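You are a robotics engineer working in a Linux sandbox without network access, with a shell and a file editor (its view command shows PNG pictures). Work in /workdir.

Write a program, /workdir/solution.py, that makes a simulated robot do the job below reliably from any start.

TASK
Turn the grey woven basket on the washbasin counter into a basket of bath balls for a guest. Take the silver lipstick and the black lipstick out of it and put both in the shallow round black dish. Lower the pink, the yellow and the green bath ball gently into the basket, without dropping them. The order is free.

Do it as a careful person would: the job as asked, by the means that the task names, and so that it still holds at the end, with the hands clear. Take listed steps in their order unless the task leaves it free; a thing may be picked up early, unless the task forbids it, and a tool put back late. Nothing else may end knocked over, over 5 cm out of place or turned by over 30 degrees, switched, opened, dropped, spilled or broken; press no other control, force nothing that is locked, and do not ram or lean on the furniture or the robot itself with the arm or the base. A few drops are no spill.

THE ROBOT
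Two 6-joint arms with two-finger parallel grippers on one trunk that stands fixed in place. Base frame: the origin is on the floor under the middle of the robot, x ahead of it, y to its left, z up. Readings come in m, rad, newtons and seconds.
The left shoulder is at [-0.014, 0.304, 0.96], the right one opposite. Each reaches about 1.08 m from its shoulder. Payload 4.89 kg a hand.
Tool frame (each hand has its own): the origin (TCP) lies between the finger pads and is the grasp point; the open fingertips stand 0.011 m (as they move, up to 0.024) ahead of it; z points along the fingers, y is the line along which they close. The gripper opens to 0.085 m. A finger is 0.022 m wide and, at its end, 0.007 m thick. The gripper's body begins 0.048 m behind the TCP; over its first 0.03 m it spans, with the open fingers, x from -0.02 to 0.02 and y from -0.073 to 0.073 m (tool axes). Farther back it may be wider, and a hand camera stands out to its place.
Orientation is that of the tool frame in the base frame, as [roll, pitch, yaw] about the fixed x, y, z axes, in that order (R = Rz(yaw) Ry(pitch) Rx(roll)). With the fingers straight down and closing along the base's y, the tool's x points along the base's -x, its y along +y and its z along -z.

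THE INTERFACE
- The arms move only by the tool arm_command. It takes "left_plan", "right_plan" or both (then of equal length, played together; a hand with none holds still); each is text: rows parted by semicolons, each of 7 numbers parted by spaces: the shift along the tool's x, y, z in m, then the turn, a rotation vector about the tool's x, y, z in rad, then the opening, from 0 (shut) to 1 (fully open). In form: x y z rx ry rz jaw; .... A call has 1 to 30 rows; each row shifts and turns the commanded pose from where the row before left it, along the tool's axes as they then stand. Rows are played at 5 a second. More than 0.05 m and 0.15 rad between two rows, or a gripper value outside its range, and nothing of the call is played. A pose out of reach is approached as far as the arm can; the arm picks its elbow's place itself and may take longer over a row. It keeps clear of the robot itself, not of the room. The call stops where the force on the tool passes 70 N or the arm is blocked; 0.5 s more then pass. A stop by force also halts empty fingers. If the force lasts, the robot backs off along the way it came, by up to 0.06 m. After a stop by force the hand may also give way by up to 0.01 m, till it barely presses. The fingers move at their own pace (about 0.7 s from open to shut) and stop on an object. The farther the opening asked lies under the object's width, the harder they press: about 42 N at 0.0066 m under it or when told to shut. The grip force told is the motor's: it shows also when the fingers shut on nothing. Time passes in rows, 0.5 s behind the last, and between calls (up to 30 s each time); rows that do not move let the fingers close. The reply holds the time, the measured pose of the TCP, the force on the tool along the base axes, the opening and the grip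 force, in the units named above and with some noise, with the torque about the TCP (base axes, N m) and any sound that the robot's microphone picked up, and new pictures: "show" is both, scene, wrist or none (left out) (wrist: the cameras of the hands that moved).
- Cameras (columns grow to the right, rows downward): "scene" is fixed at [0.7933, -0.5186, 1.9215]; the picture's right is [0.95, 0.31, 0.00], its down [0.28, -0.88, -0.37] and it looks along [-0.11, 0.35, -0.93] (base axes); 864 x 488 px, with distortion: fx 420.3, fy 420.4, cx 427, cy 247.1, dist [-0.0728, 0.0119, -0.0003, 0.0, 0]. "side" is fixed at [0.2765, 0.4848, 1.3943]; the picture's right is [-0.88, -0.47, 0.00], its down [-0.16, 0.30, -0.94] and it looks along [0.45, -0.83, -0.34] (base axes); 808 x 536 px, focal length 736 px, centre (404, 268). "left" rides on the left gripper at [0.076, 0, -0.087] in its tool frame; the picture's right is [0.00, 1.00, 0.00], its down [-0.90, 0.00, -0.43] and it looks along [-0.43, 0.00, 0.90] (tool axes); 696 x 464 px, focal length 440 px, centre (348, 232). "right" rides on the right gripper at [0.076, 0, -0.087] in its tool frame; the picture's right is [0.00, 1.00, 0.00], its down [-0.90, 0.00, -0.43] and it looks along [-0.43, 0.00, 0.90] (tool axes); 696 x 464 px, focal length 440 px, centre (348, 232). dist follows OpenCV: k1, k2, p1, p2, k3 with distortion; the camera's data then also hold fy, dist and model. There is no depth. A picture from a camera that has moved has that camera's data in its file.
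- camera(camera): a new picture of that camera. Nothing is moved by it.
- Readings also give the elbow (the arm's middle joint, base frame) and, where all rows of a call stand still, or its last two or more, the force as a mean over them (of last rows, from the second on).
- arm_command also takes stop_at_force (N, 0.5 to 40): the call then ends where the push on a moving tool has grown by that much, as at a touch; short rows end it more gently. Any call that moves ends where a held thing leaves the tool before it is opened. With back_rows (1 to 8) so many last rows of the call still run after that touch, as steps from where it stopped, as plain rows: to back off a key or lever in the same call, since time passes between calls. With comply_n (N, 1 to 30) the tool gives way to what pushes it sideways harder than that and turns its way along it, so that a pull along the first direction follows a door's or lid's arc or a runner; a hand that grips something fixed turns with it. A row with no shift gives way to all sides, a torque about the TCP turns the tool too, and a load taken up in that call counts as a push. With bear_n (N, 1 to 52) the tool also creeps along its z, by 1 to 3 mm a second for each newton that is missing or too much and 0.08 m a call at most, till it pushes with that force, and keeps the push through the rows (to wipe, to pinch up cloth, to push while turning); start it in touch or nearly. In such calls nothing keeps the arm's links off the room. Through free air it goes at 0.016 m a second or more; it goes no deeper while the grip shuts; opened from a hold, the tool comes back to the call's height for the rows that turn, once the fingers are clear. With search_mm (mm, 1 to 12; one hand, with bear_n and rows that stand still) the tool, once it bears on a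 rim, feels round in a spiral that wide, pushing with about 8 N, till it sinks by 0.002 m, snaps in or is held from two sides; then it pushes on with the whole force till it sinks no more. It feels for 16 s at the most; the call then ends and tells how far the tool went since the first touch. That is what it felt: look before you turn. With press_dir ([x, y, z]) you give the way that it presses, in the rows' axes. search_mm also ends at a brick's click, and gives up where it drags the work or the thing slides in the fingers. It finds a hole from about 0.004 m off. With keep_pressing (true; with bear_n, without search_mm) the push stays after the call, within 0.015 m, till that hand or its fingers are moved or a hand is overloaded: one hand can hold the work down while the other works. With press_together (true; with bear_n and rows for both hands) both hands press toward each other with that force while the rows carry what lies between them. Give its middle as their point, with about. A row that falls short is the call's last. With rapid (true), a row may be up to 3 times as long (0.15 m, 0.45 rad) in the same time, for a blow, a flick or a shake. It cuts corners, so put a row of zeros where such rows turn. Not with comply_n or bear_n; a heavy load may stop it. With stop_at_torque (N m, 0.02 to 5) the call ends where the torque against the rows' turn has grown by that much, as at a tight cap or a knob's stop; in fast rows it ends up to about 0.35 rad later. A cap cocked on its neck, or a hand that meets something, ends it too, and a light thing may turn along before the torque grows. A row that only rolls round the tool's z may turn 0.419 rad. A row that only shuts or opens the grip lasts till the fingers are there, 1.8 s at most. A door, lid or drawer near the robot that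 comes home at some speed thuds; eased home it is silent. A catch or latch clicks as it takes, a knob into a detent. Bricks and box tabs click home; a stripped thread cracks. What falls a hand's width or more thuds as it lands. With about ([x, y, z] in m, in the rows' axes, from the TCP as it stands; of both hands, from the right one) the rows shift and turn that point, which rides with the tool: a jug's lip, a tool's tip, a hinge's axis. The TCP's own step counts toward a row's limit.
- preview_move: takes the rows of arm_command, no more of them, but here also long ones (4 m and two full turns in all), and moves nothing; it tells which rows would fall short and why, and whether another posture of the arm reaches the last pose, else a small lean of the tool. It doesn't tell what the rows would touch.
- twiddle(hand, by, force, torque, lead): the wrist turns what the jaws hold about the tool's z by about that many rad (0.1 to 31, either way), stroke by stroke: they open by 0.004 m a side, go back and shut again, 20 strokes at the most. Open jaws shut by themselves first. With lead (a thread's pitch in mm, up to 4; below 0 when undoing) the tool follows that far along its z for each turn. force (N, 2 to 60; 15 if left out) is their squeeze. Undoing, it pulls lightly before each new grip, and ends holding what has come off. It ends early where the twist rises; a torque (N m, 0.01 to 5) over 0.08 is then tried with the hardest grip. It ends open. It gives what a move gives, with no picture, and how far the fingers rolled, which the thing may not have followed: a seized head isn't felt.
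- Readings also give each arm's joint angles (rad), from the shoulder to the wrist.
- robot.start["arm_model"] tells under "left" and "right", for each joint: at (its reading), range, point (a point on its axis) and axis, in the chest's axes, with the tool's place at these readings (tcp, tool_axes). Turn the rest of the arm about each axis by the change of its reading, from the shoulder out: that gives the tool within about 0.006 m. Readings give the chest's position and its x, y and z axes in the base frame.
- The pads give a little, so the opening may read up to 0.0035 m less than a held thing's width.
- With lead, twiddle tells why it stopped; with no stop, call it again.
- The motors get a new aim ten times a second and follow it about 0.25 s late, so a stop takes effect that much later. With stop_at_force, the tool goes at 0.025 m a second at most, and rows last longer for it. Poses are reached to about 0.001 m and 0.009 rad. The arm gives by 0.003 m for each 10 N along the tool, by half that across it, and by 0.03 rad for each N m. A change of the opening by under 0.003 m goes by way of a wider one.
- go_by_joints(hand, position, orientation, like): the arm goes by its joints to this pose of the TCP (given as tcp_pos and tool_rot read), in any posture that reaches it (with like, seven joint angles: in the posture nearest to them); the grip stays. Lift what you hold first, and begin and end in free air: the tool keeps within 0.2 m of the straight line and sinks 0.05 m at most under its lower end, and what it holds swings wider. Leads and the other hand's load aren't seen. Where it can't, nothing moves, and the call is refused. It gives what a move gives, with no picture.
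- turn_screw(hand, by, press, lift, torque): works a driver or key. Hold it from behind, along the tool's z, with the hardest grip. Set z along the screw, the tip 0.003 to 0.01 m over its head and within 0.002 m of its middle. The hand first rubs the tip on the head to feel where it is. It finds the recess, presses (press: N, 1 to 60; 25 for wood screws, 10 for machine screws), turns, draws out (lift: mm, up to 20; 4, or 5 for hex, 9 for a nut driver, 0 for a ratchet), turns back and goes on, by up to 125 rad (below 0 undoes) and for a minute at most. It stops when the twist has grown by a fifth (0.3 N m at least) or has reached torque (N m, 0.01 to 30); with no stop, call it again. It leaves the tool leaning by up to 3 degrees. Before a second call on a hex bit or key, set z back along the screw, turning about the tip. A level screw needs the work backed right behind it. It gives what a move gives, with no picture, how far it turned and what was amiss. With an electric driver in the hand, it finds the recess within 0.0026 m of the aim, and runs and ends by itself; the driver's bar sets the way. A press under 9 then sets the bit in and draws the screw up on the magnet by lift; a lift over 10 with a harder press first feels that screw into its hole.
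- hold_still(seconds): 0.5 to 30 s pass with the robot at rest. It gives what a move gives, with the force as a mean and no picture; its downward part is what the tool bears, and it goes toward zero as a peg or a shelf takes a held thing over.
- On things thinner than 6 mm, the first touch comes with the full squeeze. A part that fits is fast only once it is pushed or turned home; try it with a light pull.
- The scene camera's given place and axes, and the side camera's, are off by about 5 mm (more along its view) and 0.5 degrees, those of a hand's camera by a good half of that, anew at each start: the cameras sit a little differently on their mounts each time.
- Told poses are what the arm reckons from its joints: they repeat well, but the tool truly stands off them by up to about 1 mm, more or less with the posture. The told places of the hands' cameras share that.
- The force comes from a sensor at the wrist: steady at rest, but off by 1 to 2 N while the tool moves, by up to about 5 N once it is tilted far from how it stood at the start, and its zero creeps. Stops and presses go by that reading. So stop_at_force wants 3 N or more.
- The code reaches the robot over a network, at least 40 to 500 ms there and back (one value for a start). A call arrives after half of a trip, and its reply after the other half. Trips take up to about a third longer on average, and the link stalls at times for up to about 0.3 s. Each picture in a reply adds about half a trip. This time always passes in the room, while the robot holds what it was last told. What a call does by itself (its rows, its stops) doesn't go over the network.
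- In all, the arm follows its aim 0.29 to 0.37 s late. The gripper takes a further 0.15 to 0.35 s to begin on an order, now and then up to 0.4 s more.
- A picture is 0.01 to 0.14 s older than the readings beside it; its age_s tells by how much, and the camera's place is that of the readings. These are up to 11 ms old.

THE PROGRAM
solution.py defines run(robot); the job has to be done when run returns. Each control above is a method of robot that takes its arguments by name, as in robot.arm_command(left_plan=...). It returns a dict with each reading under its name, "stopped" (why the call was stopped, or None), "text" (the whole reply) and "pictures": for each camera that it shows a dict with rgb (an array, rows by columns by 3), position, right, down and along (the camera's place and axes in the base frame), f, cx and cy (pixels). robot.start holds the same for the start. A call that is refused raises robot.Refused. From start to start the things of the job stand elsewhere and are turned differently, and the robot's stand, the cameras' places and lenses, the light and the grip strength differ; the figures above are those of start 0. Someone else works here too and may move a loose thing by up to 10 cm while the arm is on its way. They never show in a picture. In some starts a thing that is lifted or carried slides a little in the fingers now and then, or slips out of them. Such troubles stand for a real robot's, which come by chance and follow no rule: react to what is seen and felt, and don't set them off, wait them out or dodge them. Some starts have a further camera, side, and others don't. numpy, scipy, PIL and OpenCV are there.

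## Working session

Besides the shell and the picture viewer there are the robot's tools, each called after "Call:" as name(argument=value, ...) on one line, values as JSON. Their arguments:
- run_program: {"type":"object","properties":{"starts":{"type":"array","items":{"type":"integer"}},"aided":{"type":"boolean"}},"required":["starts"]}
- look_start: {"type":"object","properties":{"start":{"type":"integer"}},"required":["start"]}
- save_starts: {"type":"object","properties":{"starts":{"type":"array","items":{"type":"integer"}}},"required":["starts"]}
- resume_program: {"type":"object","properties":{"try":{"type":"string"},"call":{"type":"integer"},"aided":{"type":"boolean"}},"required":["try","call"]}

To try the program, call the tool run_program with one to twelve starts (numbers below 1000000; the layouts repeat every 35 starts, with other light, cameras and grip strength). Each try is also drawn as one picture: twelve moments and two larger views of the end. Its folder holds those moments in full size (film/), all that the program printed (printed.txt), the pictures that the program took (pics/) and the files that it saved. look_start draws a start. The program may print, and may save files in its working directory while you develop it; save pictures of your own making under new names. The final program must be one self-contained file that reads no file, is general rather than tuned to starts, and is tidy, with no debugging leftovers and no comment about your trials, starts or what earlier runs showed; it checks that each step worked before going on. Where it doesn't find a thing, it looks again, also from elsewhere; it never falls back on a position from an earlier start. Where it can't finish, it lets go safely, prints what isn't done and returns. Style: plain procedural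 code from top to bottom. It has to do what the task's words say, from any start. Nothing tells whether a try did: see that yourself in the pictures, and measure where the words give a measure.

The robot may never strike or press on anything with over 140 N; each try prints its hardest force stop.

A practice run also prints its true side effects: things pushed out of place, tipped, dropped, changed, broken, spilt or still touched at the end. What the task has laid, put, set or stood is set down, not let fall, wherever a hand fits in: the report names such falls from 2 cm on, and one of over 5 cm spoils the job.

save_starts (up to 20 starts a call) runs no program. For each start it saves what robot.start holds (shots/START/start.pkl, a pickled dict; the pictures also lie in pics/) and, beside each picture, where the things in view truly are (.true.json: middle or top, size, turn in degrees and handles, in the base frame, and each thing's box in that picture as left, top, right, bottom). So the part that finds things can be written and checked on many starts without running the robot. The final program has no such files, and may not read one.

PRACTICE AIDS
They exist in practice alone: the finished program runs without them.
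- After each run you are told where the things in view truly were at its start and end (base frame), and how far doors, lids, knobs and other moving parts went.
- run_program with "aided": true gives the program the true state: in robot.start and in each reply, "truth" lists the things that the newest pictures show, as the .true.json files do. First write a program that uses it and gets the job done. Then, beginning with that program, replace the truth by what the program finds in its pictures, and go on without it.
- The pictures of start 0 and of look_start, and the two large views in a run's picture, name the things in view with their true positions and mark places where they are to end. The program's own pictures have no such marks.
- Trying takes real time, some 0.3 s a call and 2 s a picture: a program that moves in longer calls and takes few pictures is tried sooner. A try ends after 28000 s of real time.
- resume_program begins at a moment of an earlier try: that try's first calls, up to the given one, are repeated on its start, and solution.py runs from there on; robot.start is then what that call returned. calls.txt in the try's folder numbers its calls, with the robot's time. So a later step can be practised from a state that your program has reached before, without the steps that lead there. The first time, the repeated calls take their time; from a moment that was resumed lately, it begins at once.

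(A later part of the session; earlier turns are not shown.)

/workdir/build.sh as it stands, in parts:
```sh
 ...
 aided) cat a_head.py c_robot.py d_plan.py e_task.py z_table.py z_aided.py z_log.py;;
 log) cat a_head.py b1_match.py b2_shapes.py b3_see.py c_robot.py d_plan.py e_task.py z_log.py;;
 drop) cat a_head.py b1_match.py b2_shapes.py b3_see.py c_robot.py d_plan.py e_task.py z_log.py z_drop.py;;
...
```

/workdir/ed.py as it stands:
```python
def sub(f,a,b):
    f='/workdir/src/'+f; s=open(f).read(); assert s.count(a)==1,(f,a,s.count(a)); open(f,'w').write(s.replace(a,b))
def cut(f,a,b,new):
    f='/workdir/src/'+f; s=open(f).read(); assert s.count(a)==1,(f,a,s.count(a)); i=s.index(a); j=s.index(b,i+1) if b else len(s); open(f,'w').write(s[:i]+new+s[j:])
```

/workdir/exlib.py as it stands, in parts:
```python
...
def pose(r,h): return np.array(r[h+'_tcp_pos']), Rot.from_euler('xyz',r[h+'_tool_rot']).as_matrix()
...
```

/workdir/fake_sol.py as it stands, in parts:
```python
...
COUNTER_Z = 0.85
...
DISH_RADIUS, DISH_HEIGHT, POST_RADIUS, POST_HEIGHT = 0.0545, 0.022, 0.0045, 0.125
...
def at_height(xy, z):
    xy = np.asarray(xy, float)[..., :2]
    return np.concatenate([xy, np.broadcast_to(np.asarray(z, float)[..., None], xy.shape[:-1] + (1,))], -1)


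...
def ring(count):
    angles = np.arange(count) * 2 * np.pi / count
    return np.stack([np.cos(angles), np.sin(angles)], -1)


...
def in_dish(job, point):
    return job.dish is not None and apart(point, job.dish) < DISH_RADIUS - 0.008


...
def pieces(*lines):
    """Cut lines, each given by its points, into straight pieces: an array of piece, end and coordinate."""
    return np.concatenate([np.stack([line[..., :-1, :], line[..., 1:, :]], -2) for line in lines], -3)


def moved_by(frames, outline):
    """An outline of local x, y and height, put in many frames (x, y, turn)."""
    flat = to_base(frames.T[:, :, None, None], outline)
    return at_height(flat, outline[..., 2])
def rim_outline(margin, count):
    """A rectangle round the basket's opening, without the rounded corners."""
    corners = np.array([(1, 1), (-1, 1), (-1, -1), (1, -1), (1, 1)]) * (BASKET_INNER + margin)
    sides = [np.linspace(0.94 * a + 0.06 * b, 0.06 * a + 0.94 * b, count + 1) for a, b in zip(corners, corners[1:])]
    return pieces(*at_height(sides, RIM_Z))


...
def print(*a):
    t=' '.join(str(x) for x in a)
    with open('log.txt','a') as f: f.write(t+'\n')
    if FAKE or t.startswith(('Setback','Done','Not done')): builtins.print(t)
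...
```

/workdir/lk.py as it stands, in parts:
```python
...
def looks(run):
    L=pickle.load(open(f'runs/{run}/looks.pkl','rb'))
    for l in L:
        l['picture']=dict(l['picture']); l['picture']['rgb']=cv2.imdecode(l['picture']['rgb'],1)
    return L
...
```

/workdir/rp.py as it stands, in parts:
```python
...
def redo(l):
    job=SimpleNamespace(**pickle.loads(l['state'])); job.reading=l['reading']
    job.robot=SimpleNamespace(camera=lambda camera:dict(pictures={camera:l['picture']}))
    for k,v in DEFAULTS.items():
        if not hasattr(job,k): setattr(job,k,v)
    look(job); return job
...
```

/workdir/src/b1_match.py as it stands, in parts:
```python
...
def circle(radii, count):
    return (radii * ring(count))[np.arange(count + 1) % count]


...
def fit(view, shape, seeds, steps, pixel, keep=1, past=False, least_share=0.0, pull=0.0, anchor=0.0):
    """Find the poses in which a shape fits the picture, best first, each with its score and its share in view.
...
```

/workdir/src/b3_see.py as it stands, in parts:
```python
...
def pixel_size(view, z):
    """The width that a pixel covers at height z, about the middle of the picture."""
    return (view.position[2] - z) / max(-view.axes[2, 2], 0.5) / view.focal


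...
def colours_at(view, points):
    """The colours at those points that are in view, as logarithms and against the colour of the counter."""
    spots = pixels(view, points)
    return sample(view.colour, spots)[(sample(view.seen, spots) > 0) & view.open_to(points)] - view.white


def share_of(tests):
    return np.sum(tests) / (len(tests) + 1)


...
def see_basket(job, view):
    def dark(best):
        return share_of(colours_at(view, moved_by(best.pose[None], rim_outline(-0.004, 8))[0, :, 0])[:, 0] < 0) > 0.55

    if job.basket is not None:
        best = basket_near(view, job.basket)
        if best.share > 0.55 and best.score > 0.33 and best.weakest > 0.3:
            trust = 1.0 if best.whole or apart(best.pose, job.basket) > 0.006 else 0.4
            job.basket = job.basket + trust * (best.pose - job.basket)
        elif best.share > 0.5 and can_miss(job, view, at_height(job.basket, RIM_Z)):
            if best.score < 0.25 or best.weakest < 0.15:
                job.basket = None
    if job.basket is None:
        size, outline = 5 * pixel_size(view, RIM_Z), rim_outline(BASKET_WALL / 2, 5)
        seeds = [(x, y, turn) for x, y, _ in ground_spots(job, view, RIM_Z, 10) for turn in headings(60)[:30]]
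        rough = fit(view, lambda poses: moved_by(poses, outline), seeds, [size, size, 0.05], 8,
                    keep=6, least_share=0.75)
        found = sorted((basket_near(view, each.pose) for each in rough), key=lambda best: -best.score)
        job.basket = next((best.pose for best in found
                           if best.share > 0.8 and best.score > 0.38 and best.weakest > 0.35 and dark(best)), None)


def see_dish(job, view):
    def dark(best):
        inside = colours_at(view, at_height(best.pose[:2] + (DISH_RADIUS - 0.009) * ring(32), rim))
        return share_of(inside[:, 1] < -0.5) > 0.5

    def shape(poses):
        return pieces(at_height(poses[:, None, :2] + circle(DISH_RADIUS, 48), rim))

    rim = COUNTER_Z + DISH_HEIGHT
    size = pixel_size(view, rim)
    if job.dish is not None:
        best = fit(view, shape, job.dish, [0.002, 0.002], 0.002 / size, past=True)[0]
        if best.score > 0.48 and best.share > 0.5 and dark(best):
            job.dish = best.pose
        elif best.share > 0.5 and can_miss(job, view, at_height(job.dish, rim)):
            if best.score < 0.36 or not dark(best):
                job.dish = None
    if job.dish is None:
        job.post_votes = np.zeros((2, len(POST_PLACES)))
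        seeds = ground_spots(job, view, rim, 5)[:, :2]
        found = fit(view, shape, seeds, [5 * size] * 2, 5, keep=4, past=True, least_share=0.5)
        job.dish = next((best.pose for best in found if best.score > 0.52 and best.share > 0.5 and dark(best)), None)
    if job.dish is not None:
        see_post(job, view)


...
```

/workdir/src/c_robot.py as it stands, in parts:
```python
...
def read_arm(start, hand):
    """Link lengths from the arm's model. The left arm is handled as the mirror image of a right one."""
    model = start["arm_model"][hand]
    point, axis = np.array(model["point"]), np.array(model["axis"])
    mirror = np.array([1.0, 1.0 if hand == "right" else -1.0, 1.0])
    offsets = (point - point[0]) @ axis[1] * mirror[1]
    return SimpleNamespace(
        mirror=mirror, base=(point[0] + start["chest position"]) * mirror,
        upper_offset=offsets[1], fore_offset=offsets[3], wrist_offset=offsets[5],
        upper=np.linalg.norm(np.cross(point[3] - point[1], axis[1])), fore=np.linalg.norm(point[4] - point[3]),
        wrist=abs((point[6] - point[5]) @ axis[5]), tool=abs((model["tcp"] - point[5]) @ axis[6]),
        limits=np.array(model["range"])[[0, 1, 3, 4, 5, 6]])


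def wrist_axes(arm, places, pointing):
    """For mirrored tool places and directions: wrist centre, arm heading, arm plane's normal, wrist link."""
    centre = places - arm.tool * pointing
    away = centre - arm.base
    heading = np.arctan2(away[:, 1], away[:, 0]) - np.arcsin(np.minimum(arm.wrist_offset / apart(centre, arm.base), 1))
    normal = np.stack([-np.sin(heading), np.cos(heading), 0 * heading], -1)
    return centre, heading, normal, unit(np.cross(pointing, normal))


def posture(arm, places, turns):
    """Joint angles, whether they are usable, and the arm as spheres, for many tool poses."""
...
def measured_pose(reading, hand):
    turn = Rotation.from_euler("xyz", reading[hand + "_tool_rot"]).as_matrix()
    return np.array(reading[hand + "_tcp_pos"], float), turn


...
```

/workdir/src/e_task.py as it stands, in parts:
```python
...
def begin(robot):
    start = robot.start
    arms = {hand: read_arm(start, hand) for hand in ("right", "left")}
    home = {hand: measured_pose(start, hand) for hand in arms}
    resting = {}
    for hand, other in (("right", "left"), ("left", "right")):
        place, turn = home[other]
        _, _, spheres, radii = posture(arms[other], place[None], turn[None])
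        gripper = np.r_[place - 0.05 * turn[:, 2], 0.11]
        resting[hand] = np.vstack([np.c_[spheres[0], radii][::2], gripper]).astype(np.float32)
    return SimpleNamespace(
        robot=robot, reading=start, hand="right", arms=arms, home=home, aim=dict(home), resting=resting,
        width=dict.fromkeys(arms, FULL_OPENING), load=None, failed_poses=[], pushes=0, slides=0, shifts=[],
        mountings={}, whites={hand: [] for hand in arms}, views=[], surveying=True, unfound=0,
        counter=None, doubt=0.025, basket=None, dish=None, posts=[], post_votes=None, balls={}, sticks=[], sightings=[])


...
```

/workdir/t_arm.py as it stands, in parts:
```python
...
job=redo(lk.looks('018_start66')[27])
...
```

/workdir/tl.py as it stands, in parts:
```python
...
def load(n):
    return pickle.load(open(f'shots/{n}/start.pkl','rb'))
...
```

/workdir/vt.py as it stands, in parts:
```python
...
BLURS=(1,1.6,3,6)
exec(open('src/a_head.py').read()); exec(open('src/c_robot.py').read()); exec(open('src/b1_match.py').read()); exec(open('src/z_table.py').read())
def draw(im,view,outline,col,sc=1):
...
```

View /workdir/runs/018_start66/film.png

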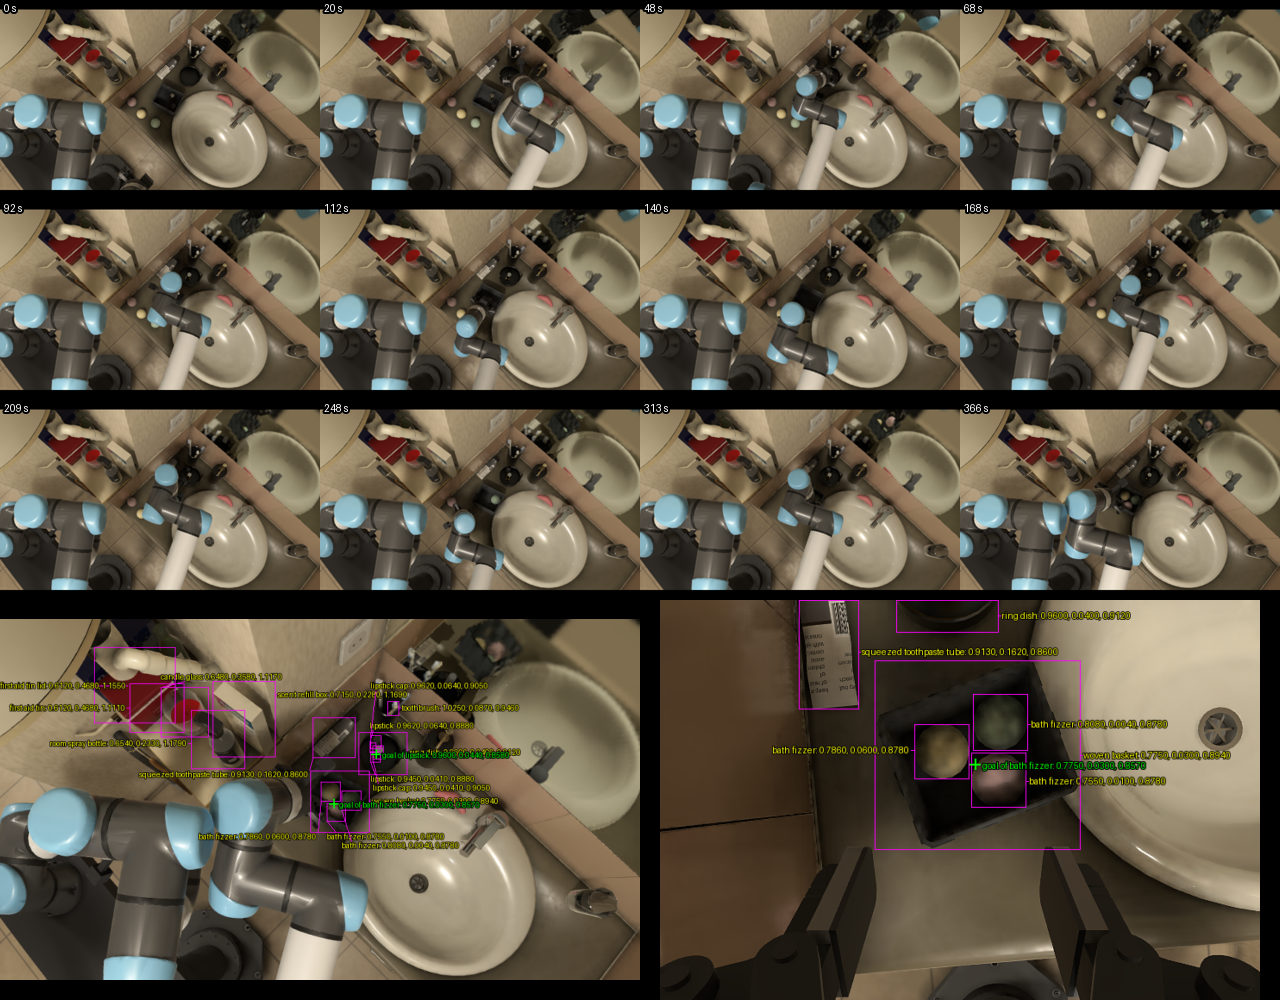

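```bash
cd /workdir; cat > t_br.py <<'E'
import sys
sys.argv=sys.argv[:1]
exec(open('rp.py').read().split("if __name__")[0])
np.set_printoptions(precision=2)
seen=set()
for f in sorted(glob.glob('shots/*/start.pkl'),key=lambda f:int(f.split('/')[1]))+sorted(glob.glob('runs/01[4-8]_*/start.pkl')):
    S=pickle.load(open(f,'rb')); name=f.split('/')[1]
    for h in ('right','left'):
        arm=read_arm(S,h); p,t=measured_pose(S,h); j=posture(arm,p[None],t[None])[0][0]; q=np.array(S[h+'_joint angles'])[[0,1,3,4,5,6]]
        d=np.abs(np.abs(j)-np.abs(q)).max()
        if d>0.03: print(name,h,p,'model',j,'read',q)
S=pickle.load(open('runs/018_start66/start.pkl','rb'))
for h in ('left','right'):
    print(h,{k:np.round(v,3).tolist() for k,v in S['arm_model'][h].items()})
E
python t_br.py
```

```text
3 left [0.33 0.2  1.3 ] model [ 0.29 -0.31  1.42  1.11  1.57  0.29] read [-2.07 -1.11  1.   -0.11  1.57 -2.07]
31 left [0.35 0.16 1.3 ] model [ 0.37 -0.22  1.36  1.14  1.57  0.37] read [-2.07 -1.09  0.87 -0.23  1.57 -2.07]
018_start66 left [0.44 0.17 1.17] model [ 0.28 -0.13  1.63  1.51  1.57  0.28] read [-2.26 -1.4   1.09 -0.31  1.57 -2.26]Traceback (most recent call last):
  File "/workdir/t_br.py", line 14, in <module>
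    print(h,{k:np.round(v,3).tolist() for k,v in S['arm_model'][h].items()})
               ~~~~~~~~^^^^^
    return _wrapfunc(a, 'round', decimals=decimals, out=out)
    return _wrapit(obj, method, *args, **kwds)
    result = getattr(arr, method)(*args, **kwds)
numpy._core._exceptions._UFuncOutputCastingError: Cannot cast ufunc 'multiply' output from dtype('float64') to dtype('bool') with casting rule 'same_kind'
```

```bash
cd /workdir; python - <<'E'
import pickle,numpy as np
for f in ('runs/018_start66/start.pkl','shots/0/start.pkl'):
    S=pickle.load(open(f,'rb'))
    m=S['arm_model']['left']; print(S['left_joint angles'],S['chest position'])
    for k,v in m.items(): print(' ',k,np.round(v,3).tolist() if k in('at','point','axis','tcp','range') else v)
E
cat fake.py | head -90
```

```text
[-2.264, -1.395, 0.0, 1.086, -0.312, 1.571, -2.264] [0.0, -0.0, 0.9602]
  at [-2.264, -1.395, 0.0, 1.085, -0.312, 1.571, -2.264]
  range [[-2.967, 2.967], [-1.658, 1.955], [0.0, 0.0], [0.035, 2.862], [-1.152, 4.765], [-2.967, 2.967], [-3.054, 3.054]]
  point [[0.06, 0.42, 0.0], [0.166, 0.508, 0.0], [0.166, 0.508, 0.0], [0.333, 0.102, 0.074], [0.409, 0.01, 0.448], [0.507, 0.092, 0.448], [0.443, 0.168, 0.348]]
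  axis [[0.0, 0.0, -1.0], [-0.769, -0.639, 0.0], [0.0, 0.0, 0.0], [-0.769, -0.639, 0.0], [0.769, 0.639, 0.0], [-0.639, 0.769, -0.002], [-0.001, 0.002, 1.0]]
  slides [False, False, False, False, False, False, False]
  tcp [0.443, 0.168, 0.206]
  tool_axes [[-1.0, -0.0001, -0.0008], [-0.0001, 1.0, -0.0015], [0.0008, -0.0015, -1.0]]
[0.569, 0.0, 0.0, 1.232, 1.234, 1.571, 0.569] [0.0001, -0.0, 0.9599]
  at [0.568, 0.001, 0.0, 1.233, 1.234, 1.571, 0.569]
  range [[-2.967, 2.967], [-1.658, 1.955], [0.0, 0.0], [0.035, 2.862], [-1.152, 4.765], [-2.967, 2.967], [-3.054, 3.054]]
  point [[0.06, 0.42, 0.0], [-0.014, 0.304, 0.0], [-0.014, 0.304, 0.0], [0.056, 0.414, 0.425], [0.368, 0.215, 0.555], [0.3, 0.108, 0.555], [0.384, 0.054, 0.455]]
  axis [[0.0, 0.0, -1.0], [0.538, 0.843, 0.0], [0.0, 0.0, 0.0], [0.538, 0.843, 0.0], [-0.538, -0.843, 0.0], [0.843, -0.538, 0.0], [-0.0, 0.0, 1.0]]
  slides [False, False, False, False, False, False, False]
  tcp [0.384, 0.054, 0.313]
  tool_axes [[-1.0, -0.0009, -0.0003], [-0.0009, 1.0, -0.0002], [0.0003, -0.0002, -1.0]]
import sys, time, numpy as np, tl, io, contextlib, traceback
from scipy.spatial.transform import Rotation as Rot
import fake_sol as S
S.FAKE=True
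class Fake:
    class Refused(Exception): pass
    def __init__(s,n):
        s.start=tl.load(n); s.T=[dict(t,centre=np.array(t['centre'])) for t in tl.truth(n) if t['name'] in('bath fizzer','lipstick','ring dish','woven basket')]
        b=[t for t in s.T if t['name']=='woven basket'][0]; s.T=[t for t in s.T if t['name']!='lipstick']
        for q in ((.042,-.02),(.011,.024)): s.T.append(dict(name='lipstick',centre=S.at_height(S.to_base([*b['centre'][:2],np.radians(b['yaw'])],q),.887),size=[.02,.02,.067],tilt=0))
        s.start['truth']=s.truth(); s.pose={h:S.measured_pose(s.start,h) for h in('left','right')}; s.w={h:.085 for h in s.pose}; s.held=None; s.rim=False; s.t=0; s.falls=[]; s.hands=set()
    def truth(s): return [dict(t,centre=list(t['centre'])) for t in s.T]
    def reply(s,stop=None):
        r=dict(stopped=stop,text='',clock=s.t)
        for h,(p,R) in s.pose.items():
            r[h+'_tcp_pos']=p; r[h+'_tool_rot']=Rot.from_matrix(R).as_euler('xyz'); r[h+'_opening']=s.w[h]; r[h+'_contact_force']=0
        return r
    def hold_still(s,seconds): return s.reply()
    def camera(s,camera):
        p,R=s.pose[camera]
        return dict(truth=s.truth(),pictures={camera:dict(rgb=np.zeros((2,2,3),np.uint8),position=p+R@[.076,0,-.087],right=R[:,1],down=R@[-.9,0,-.43],along=R@[-.43,0,.9],f=440,cx=348,cy=232)})
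    def arm_command(s,left_plan=None,right_plan=None,stop_at_force=None,show=None):
        h='left' if left_plan else 'right'; rows=[list(map(float,r.split())) for r in (left_plan or right_plan).split(';')]; s.hands.add(h)
        assert len(rows)<=30
        for r in rows:
            assert np.linalg.norm(r[:3])<=.05 and np.linalg.norm(r[3:6])<=.15,r
            p,R=s.pose[h]; d=R@r[:3]; p=p+d; R=R@Rot.from_rotvec(r[3:6]).as_matrix(); s.pose[h]=(p,R); s.t+=.2; w=r[6]*.085
            b=[t for t in s.T if t['name']=='woven basket'][0]; fr=[*b['centre'][:2],np.radians(b['yaw'])]; tip=p+R[:,2]*.022
            if w==0 and s.held is None and (s.rim or s.w[h]>0 and tip[2]<.935 and abs(np.max(np.abs(S.to_local(fr,tip))-S.BASKET_INNER)-.002)<.004):
                s.rim=True; s.w[h]=.003; Q=R@Rot.from_rotvec(r[3:6]).as_matrix().T; Q=R@Q.T
                for t in s.T:
                    if t is b or np.all(np.abs(S.to_local(fr,t['centre']))<S.BASKET_INNER): z=t['centre'][2]; t['centre']=p+Q@(t['centre']-(p-d)); t['centre'][2]=z
                b['yaw']+=np.degrees(np.arctan2(Q[1,0],Q[0,0])); continue
            s.rim=False
            if s.held is None:
                near=[t for t in s.T if t['name'] in('bath fizzer','lipstick') and np.linalg.norm(t['centre']+[0,0,.028*(t['name']=='lipstick')]-(p+R[:,2]*.015))<.016]
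                if w==0 and s.w[h]>0 and near: s.held=(near[0],(near[0]['centre']-p)@R); s.w[h]=near[0]['size'][0]; s.base=near[0]['centre'][2]+(.004 if near[0]['name']!='lipstick' else .001)
                else: s.w[h]=w
                if w==0 and s.held is None:
                    tip=p+R[:,2]*.022
                    for t in s.T:
                        if t['name']=='bath fizzer' and abs(d[2])<1e-4 and np.linalg.norm(t['centre']-tip)<.036 and d@(t['centre']-tip)>0: t['centre']=t['centre']+d*[1,1,0]
            if s.held is not None:
                t,o=s.held; t['centre']=p+R@o
                if w>0: s.falls.append(round((t['centre'][2]-s.base)*1000)); t['centre'][2]=s.base; s.held=None; s.w[h]=w
                elif stop_at_force and d[2]<0 and t['centre'][2]<s.base: 
                    s.pose[h]=(p+[0,0,s.base-t['centre'][2]],R); return s.reply('touch')
        s.t+=.5
        return s.reply()
if __name__=='__main__':
    S.VERBOSE=False
    for n in map(int,sys.argv[1:]):
        f=Fake(n); t=time.time(); out=io.StringIO()
        with contextlib.redirect_stdout(out):
            try: S.run(f)
            except Exception: traceback.print_exc(file=out)
        open('/tmp/fake_%d.txt'%n,'w').write(out.getvalue()); L=out.getvalue().strip().split('\n')
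        print(n,'cpu %.0f sim %.0f'%(time.time()-t,f.t),f.hands,'falls',f.falls,[l[9:] for l in L if l.startswith('Setback')][:3],L[-1][:150],flush=True)
```

Call:
save_starts(starts=[63,98,133,168,203,238,38,73,108,80,115,68,103,101,136,77,112,104,139,174])

```text
shots/63: start.pkl, pics/000_scene.true.json, pics/000_right.true.json, pics/000_left.true.json, pics/000_side.true.json
shots/98: start.pkl, pics/000_scene.true.json, pics/000_right.true.json, pics/000_left.true.json, pics/000_side.true.json
shots/133: start.pkl, pics/000_scene.true.json, pics/000_right.true.json, pics/000_left.true.json, pics/000_side.true.json
shots/168: start.pkl, pics/000_scene.true.json, pics/000_right.true.json, pics/000_left.true.json, pics/000_side.true.json
shots/203: start.pkl, pics/000_scene.true.json, pics/000_right.true.json, pics/000_left.true.json
shots/238: start.pkl, pics/000_scene.true.json, pics/000_right.true.json, pics/000_left.true.json, pics/000_side.true.json
shots/38: start.pkl, pics/000_scene.true.json, pics/000_right.true.json, pics/000_left.true.json, pics/000_side.true.json
shots/73: start.pkl, pics/000_scene.true.json, pics/000_right.true.json, pics/000_left.true.json, pics/000_side.true.json
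shots/108: start.pkl, pics/000_scene.true.json, pics/000_right.true.json, pics/000_left.true.json, pics/000_side.true.json
shots/80: start.pkl, pics/000_scene.true.json, pics/000_right.true.json, pics/000_left.true.json, pics/000_side.true.json
shots/115: start.pkl, pics/000_scene.true.json, pics/000_right.true.json, pics/000_left.true.json, pics/000_side.true.json
shots/68: start.pkl, pics/000_scene.true.json, pics/000_right.true.json, pics/000_left.true.json, pics/000_side.true.json
shots/103: start.pkl, pics/000_scene.true.json, pics/000_right.true.json, pics/000_left.true.json, pics/000_side.true.json
shots/101: start.pkl, pics/000_scene.true.json, pics/000_right.true.json, pics/000_left.true.json, pics/000_side.true.json
shots/136: start.pkl, pics/000_scene.true.json, pics/000_right.true.json, pics/000_left.true.json, pics/000_side.true.json
shots/77: start.pkl, pics/000_scene.true.json, pics/000_right.true.json, pics/000_left.true.json, pics/000_side.true.json
shots/112: start.pkl, pics/000_scene.true.json, pics/000_right.true.json, pics/000_left.true.json, pics/000_side.true.json
shots/104: start.pkl, pics/000_scene.true.json, pics/000_right.true.json, pics/000_left.true.json, pics/000_side.true.json
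shots/139: start.pkl, pics/000_scene.true.json, pics/000_right.true.json, pics/000_left.true.json, pics/000_side.true.json
shots/174: start.pkl, pics/000_scene.true.json, pics/000_right.true.json, pics/000_left.true.json, pics/000_side.true.json
```

```bash
cd /workdir; sed -i '/^S=pickle.load(open(.runs\/018_start66/,$d' t_br.py; python t_br.py; grep -c " arm l " runs/01[1348]_*/log.txt | grep -v ":0"
```

```text
3 left [0.33 0.2  1.3 ] model [ 0.29 -0.31  1.42  1.11  1.57  0.29] read [-2.07 -1.11  1.   -0.11  1.57 -2.07]
31 left [0.35 0.16 1.3 ] model [ 0.37 -0.22  1.36  1.14  1.57  0.37] read [-2.07 -1.09  0.87 -0.23  1.57 -2.07]
103 left [0.35 0.17 1.3 ] model [ 0.37 -0.22  1.36  1.14  1.57  0.36] read [-2.07 -1.1   0.88 -0.22  1.57 -2.07]
018_start66 left [0.44 0.17 1.17] model [ 0.28 -0.13  1.63  1.51  1.57  0.28] read [-2.26 -1.4   1.09 -0.31  1.57 -2.26]
runs/013_start28/log.txt:131
```

```bash
cd /workdir; cat > /tmp/e1.py <<'E'
from ed import *
sub('src/c_robot.py','''def wrist_axes(''','''def resting_spheres(start, hand):
    """An arm as it stands at the start, as rows of x, y, z and radius."""
    model, (place, turn) = start["arm_model"][hand], measured_pose(start, hand)
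    point, axis = np.array(model["point"]) + start["chest position"], np.array(model["axis"][1])
    chain = [point[1], point[3] + (point[1] - point[3]) @ axis * axis, *point[3:], place - 0.1 * turn[:, 2]]
    links = [np.c_[np.linspace(a, b, count), np.full(count, radius)] for a, b, (radius, count)
             in zip(chain, chain[1:], [(0.064, 5), (0.064, 2), (0.044, 7), (0.042, 3), (0.042, 3), (0.042, 2)])]
    return np.vstack(links + [np.r_[place - 0.05 * turn[:, 2], 0.11]]).astype(np.float32)


def starts_as_modelled(start, hand, arm):
    """Whether an arm starts with its shoulder and elbow as posture has them; only such an arm is worked with."""
    joints = posture(arm, *(part[None] for part in measured_pose(start, hand)))[0][0]
    return np.allclose(np.abs(joints[:3]), np.abs(start[hand + "_joint angles"])[[0, 1, 3]], atol=0.1)


def wrist_axes(''')
cut('src/e_task.py','    arms = {hand: read_arm(start, hand) for hand in ("right", "left")}','    return SimpleNamespace(\n        robot=robot','''    arms = {hand: read_arm(start, hand) for hand in ("right", "left")}
    arms = {hand: arm for hand, arm in arms.items() if starts_as_modelled(start, hand, arm)}
    home = {hand: measured_pose(start, hand) for hand in arms}
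    resting = {"right": resting_spheres(start, "left"), "left": resting_spheres(start, "right")}
''')
E
cat ed.py; PYTHONPATH=. python /tmp/e1.py; grep -n -A14 "^def begin" src/e_task.py; sed -i 's/^job=redo(lk.looks(.018_start66.)\[27\])/job=begin(SimpleNamespace(start=pickle.load(open("runs\/018_start66\/start.pkl","rb"))))/' t_arm.py; python t_arm.py | tail -12
```

```text
def sub(f,a,b):
    f='/workdir/src/'+f; s=open(f).read(); assert s.count(a)==1,(f,a,s.count(a)); open(f,'w').write(s.replace(a,b))
def cut(f,a,b,new):
    f='/workdir/src/'+f; s=open(f).read(); assert s.count(a)==1,(f,a,s.count(a)); i=s.index(a); j=s.index(b,i+1) if b else len(s); open(f,'w').write(s[:i]+new+s[j:])
249:def begin(robot):
250-    start = robot.start
251-    arms = {hand: read_arm(start, hand) for hand in ("right", "left")}
252-    home = {hand: measured_pose(start, hand) for hand in arms}
253-    resting = {}
254-    for hand, other in (("right", "left"), ("left", "right")):
255-        place, turn = home[other]
256-        _, _, spheres, radii = posture(arms[other], place[None], turn[None])
257-        gripper = np.r_[place - 0.05 * turn[:, 2], 0.11]
258-        resting[hand] = np.vstack([np.c_[spheres[0], radii][::2], gripper]).astype(np.float32)
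259-    return SimpleNamespace(
260-        robot=robot, reading=start, hand="right", arms=arms, home=home, aim=dict(home), resting=resting,
261-        width=dict.fromkeys(arms, FULL_OPENING), load=None, failed_poses=[], pushes=0, slides=0, shifts=[],
262-        mountings={}, whites={hand: [] for hand in arms}, views=[], surveying=True, unfound=0,
263-        counter=None, doubt=0.025, basket=None, dish=None, posts=[], post_votes=None, balls={}, sticks=[], sightings=[])
(np.float64(0.0503953400259671), np.int64(24), np.int64(16), array([ 0.513, -0.003,  1.298]), array([0.443, 0.168, 1.215, 0.11 ], dtype=float32))
{'left_tcp_pos': [0.443, 0.1681, 1.1653], 'left_tool_rot': [-3.14, 0.0, -3.141], 'left_contact_force': [0.0, 0.0, 0.0], 'left_wrist_torque': [0.0, 0.0, 0.0], 'left_opening': 0.085, 'left_grasp_force': 0.1, 'left_joint angles': [-2.264, -1.395, 0.0, 1.086, -0.312, 1.571, -2.264], 'left_elbow': [0.3331, 0.102, 1.0339]}
runs/013_start28 (np.float64(0.045418796208991224), np.int64(28), np.int64(16), '197', 'r')
runs/018_start66 (np.float64(0.06299638330318272), np.int64(24), np.int64(16), '144', 'r')
runs/017_start57 (np.float64(0.06602233215034248), np.int64(24), np.int64(16), '117', 'r')
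runs/013_start3 (np.float64(0.06992534960000918), np.int64(24), np.int64(16), '122', 'r')
runs/016_start57 (np.float64(0.07267332183754147), np.int64(24), np.int64(16), '154', 'r')
runs/018_start64 (np.float64(0.0783288272642568), np.int64(24), np.int64(16), '8', 'r')
runs/016_start55 (np.float64(0.0807969952283761), np.int64(24), np.int64(16), '67', 'r')
runs/014_start47 (np.float64(0.08113557721614861), np.int64(24), np.int64(16), '124', 'r')
runs/011_start2 (np.float64(0.08330423113315022), np.int64(5), np.int64(16), '94', 'r')
runs/014_start44 (np.float64(0.08363662929614785), np.int64(5), np.int64(16), '116', 'r')Traceback (most recent call last):
  File "/tmp/e1.py", line 2, in <module>
    sub('src/c_robot.py','''def wrist_axes(''','''def resting_spheres(start, hand):
    ~~~^^^^^^^^^^^^^^^^^^^^^^^^^^^^^^^^^^^^^^^^^^^^^^^^^^^^^^^^^^^^^^^^^^^^^^^^^^^^
        """An arm as it stands at the start, as rows of x, y, z and radius."""
        ^^^^^^^^^^^^^^^^^^^^^^^^^^^^^^^^^^^^^^^^^^^^^^^^^^^^^^^^^^^^^^^^^^^^^^
    ...<13 lines>...
    
    
    def wrist_axes(''')
    ^^^^^^^^^^^^^^^^^^^
  File "/workdir/ed.py", line 2, in sub
    f='/workdir/src/'+f; s=open(f).read(); assert s.count(a)==1,(f,a,s.count(a)); open(f,'w').write(s.replace(a,b))
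                           ~~~~^^^
FileNotFoundError: [Errno 2] No such file or directory: '/workdir/src/src/c_robot.py'
```

```bash
cd /workdir; cat > t_v.py <<'E'
import sys
sys.argv=sys.argv[:1]
exec(open('rp.py').read().split("if __name__")[0])
np.set_printoptions(precision=3)
_bn=basket_near; _sd=see_dish
def basket_near(view,frame):
    b=_bn(view,frame); c=colours_at(view, moved_by(b.pose[None], rim_outline(-0.004, 8))[0, :, 0])
    print('   basket',b.pose,'score %.2f share %.2f weakest %.2f'%(b.score,b.share,b.weakest),'dark %.2f'%share_of(c[:,0]<0),'R-B',np.percentile(c[:,0]-c[:,2],[25,50,75]) if len(c) else None); return b
def see_dish(job,view):
    if job.dish is not None:
        rim=COUNTER_Z+DISH_HEIGHT
        b=fit(view,lambda poses: pieces(at_height(poses[:, None, :2] + circle(DISH_RADIUS, 48), rim)),job.dish,[.002,.002],.002/pixel_size(view,rim),past=True)[0]
        c=colours_at(view, at_height(b.pose[:2] + (DISH_RADIUS - 0.009) * ring(32), rim))
        print('   dish',b.pose,'score %.2f share %.2f'%(b.score,b.share),'dark %.2f'%share_of(c[:,1]<-.5))
    _sd(job,view)
for run,i in (('018_start52',3),('018_start52',7),('018_start60',13),('018_start60',14),('018_start60',16)):
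    print(run,i,[t['centre'] for t in lk.looks(run)[i]['truth'] if 'basket' in t['name']]); redo(lk.looks(run)[i])
E
python t_v.py
```

```text
018_start52 3 [[0.825, -0.348, 0.894]]
   basket [ 0.826 -0.348  0.741] score 0.53 share 0.47 weakest 0.71 dark 0.57 R-B [-0.255 -0.238 -0.107]
   dish [ 0.922 -0.438] score 0.65 share 0.57 dark 0.45
018_start52 7 [[0.825, -0.348, 0.894]]
   basket [ 0.828 -0.344  0.743] score 0.46 share 0.71 weakest 0.15 dark 0.57 R-B [-0.214 -0.113 -0.075]
   basket [ 0.842 -0.345  2.308] score 0.50 share 0.79 weakest 0.08 dark 0.69 R-B [-0.216 -0.171 -0.067]
   basket [ 0.828 -0.344  0.743] score 0.46 share 0.71 weakest 0.14 dark 0.57 R-B [-0.214 -0.113 -0.075]
   basket [ 0.828 -0.344  0.742] score 0.46 share 0.71 weakest 0.14 dark 0.56 R-B [-0.214 -0.125 -0.077]
   basket [ 0.828 -0.345  0.746] score 0.45 share 0.72 weakest 0.17 dark 0.56 R-B [-0.214 -0.139 -0.078]
   basket [ 0.828 -0.344  0.744] score 0.46 share 0.71 weakest 0.15 dark 0.57 R-B [-0.213 -0.113 -0.075]
   basket [ 0.845 -0.334  2.513] score 0.28 share 0.75 weakest 0.36 dark 0.44 R-B [-0.184 -0.078  0.026]
   dish [ 0.927 -0.439] score 0.32 share 0.61 dark 0.55
018_start60 13 [[0.822, -0.338, 0.894]]
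   basket [ 0.802 -0.304  2.343] score 0.29 share 0.62 weakest -0.01 dark 0.79 R-B [-0.191 -0.048  0.011]
   basket [ 0.859 -0.286  0.798] score 0.27 share 0.59 weakest 0.06 dark 0.57 R-B [-0.184 -0.088  0.008]
   basket [ 0.843 -0.306  2.381] score 0.24 share 0.66 weakest -0.19 dark 0.95 R-B [-0.097 -0.011  0.036]
   basket [ 0.844 -0.307  2.38 ] score 0.24 share 0.66 weakest -0.09 dark 0.95 R-B [-0.099  0.001  0.043]
   basket [ 0.789 -0.29   2.254] score 0.26 share 0.68 weakest 0.22 dark 0.71 R-B [-0.149  0.007  0.024]
   basket [ 0.788 -0.289  2.389] score 0.20 share 0.69 weakest 0.08 dark 0.68 R-B [-0.04  -0.01   0.017]
   basket [ 0.931 -0.276  0.838] score 0.40 share 0.38 weakest 0.27 dark 0.67 R-B [0.031 0.128 0.35 ]
   dish [ 0.923 -0.44 ] score 0.45 share 0.39 dark 0.92
018_start60 14 [[0.822, -0.338, 0.894]]
   basket [ 0.824 -0.335  2.362] score 0.49 share 0.74 weakest 0.78 dark 0.96 R-B [-0.281 -0.256 -0.081]
   basket [ 0.824 -0.335  2.366] score 0.49 share 0.74 weakest 0.78 dark 0.96 R-B [-0.281 -0.256 -0.057]
   basket [ 0.824 -0.335  2.359] score 0.49 share 0.74 weakest 0.78 dark 0.96 R-B [-0.281 -0.256 -0.081]
   basket [ 0.908 -0.411  0.906] score 0.41 share 0.88 weakest 0.41 dark 0.97 R-B [-0.142 -0.012  0.09 ]
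   basket [ 0.908 -0.411  0.906] score 0.40 share 0.88 weakest 0.41 dark 0.97 R-B [-0.142 -0.016  0.018]
   basket [ 0.905 -0.409  0.926] score 0.41 share 0.88 weakest 0.37 dark 0.97 R-B [-0.19  -0.068 -0.003]
   dish [ 0.926 -0.433] score 0.66 share 0.69 dark 0.95
018_start60 16 [[0.822, -0.338, 0.894]]
   basket [ 0.825 -0.338  2.347] score 0.65 share 0.81 weakest 0.85 dark 0.96 R-B [-0.265 -0.247 -0.094]
   basket [ 0.825 -0.338  2.362] score 0.64 share 0.79 weakest 0.85 dark 0.96 R-B [-0.265 -0.246 -0.116]
   basket [ 0.824 -0.337  2.346] score 0.64 share 0.81 weakest 0.85 dark 0.96 R-B [-0.265 -0.247 -0.087]
   basket [ 0.837 -0.345  0.798] score 0.39 share 0.85 weakest -0.02 dark 0.79 R-B [-0.255 -0.206 -0.016]
   basket [ 0.809 -0.353  2.361] score 0.39 share 0.71 weakest 0.35 dark 0.96 R-B [-0.29  -0.249 -0.083]
   basket [ 0.823 -0.343  1.094] score 0.25 share 0.78 weakest 0.16 dark 0.92 R-B [-0.267 -0.239 -0.055]
   dish [ 0.925 -0.438] score 0.72 share 1.00 dark 0.97
```

```bash
cd /workdir; sed -i "s#'src/#'#" /tmp/e1.py; cat >> /tmp/e1.py <<'E'
sub('b3_see.py','''        job.basket = next((best.pose for best in found
                           if best.share > 0.8 and best.score > 0.38 and best.weakest > 0.35 and dark(best)), None)
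''','''        job.basket = next((best.pose for best in found if convincing(best)), None)
''')
sub('b3_see.py','''    def dark(best):
        return share_of(colours_at(view, moved_by(best.pose[None], rim_outline(-0.004, 8))[0, :, 0])[:, 0] < 0) > 0.55
''','''    def convincing(best):
        inside = colours_at(view, moved_by(best.pose[None], rim_outline(-0.004, 8))[0, :, 0])
        complete = best.share > 0.8 and best.weakest > 0.35 or best.share > 0.65 and best.weakest > 0.65
        return complete and best.score > 0.38 and share_of(inside[:, 0] < 0) > 0.55 and not in_dish(job, best.pose)
''')
sub('b3_see.py','''    def dark(best):
        inside = colours_at(view, at_height(best.pose[:2] + (DISH_RADIUS - 0.009) * ring(32), rim))
        return share_of(inside[:, 1] < -0.5) > 0.5
''','''    def dark(best, share=0.5):
        inside = colours_at(view, at_height(best.pose[:2] + (DISH_RADIUS - 0.009) * ring(32), rim))
        return share_of(inside[:, 1] < -0.5) > share
''')
sub('b3_see.py','if best.score < 0.36 or not dark(best):','if best.score < 0.36 or not dark(best, 0.25):')
E
PYTHONPATH=. python /tmp/e1.py; python t_arm.py | grep -v left_tcp| tail -12
```

```text
       [ 0., -0., -1.]]))}
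(np.float64(0.02859328304294792), np.int64(28), np.int64(16), array([0.601, 0.054, 1.36 ]), array([0.507, 0.092, 1.408, 0.042], dtype=float32))
runs/013_start3 (np.float64(0.03605514540223048), np.int64(23), np.int64(4), '148', 'r')
runs/013_start28 (np.float64(0.045418796208991224), np.int64(28), np.int64(22), '197', 'r')
runs/018_start66 (np.float64(0.06299638330318272), np.int64(24), np.int64(22), '144', 'r')
runs/017_start57 (np.float64(0.06602233215034248), np.int64(24), np.int64(22), '117', 'r')
runs/016_start57 (np.float64(0.07267332183754147), np.int64(24), np.int64(22), '154', 'r')
runs/018_start64 (np.float64(0.0783288272642568), np.int64(24), np.int64(22), '8', 'r')
runs/016_start55 (np.float64(0.0807969952283761), np.int64(24), np.int64(22), '67', 'r')
runs/014_start47 (np.float64(0.08113557721614861), np.int64(24), np.int64(22), '124', 'r')
runs/011_start2 (np.float64(0.08330423113315022), np.int64(5), np.int64(22), '94', 'r')
runs/014_start44 (np.float64(0.08363662929614785), np.int64(5), np.int64(22), '116', 'r')
```

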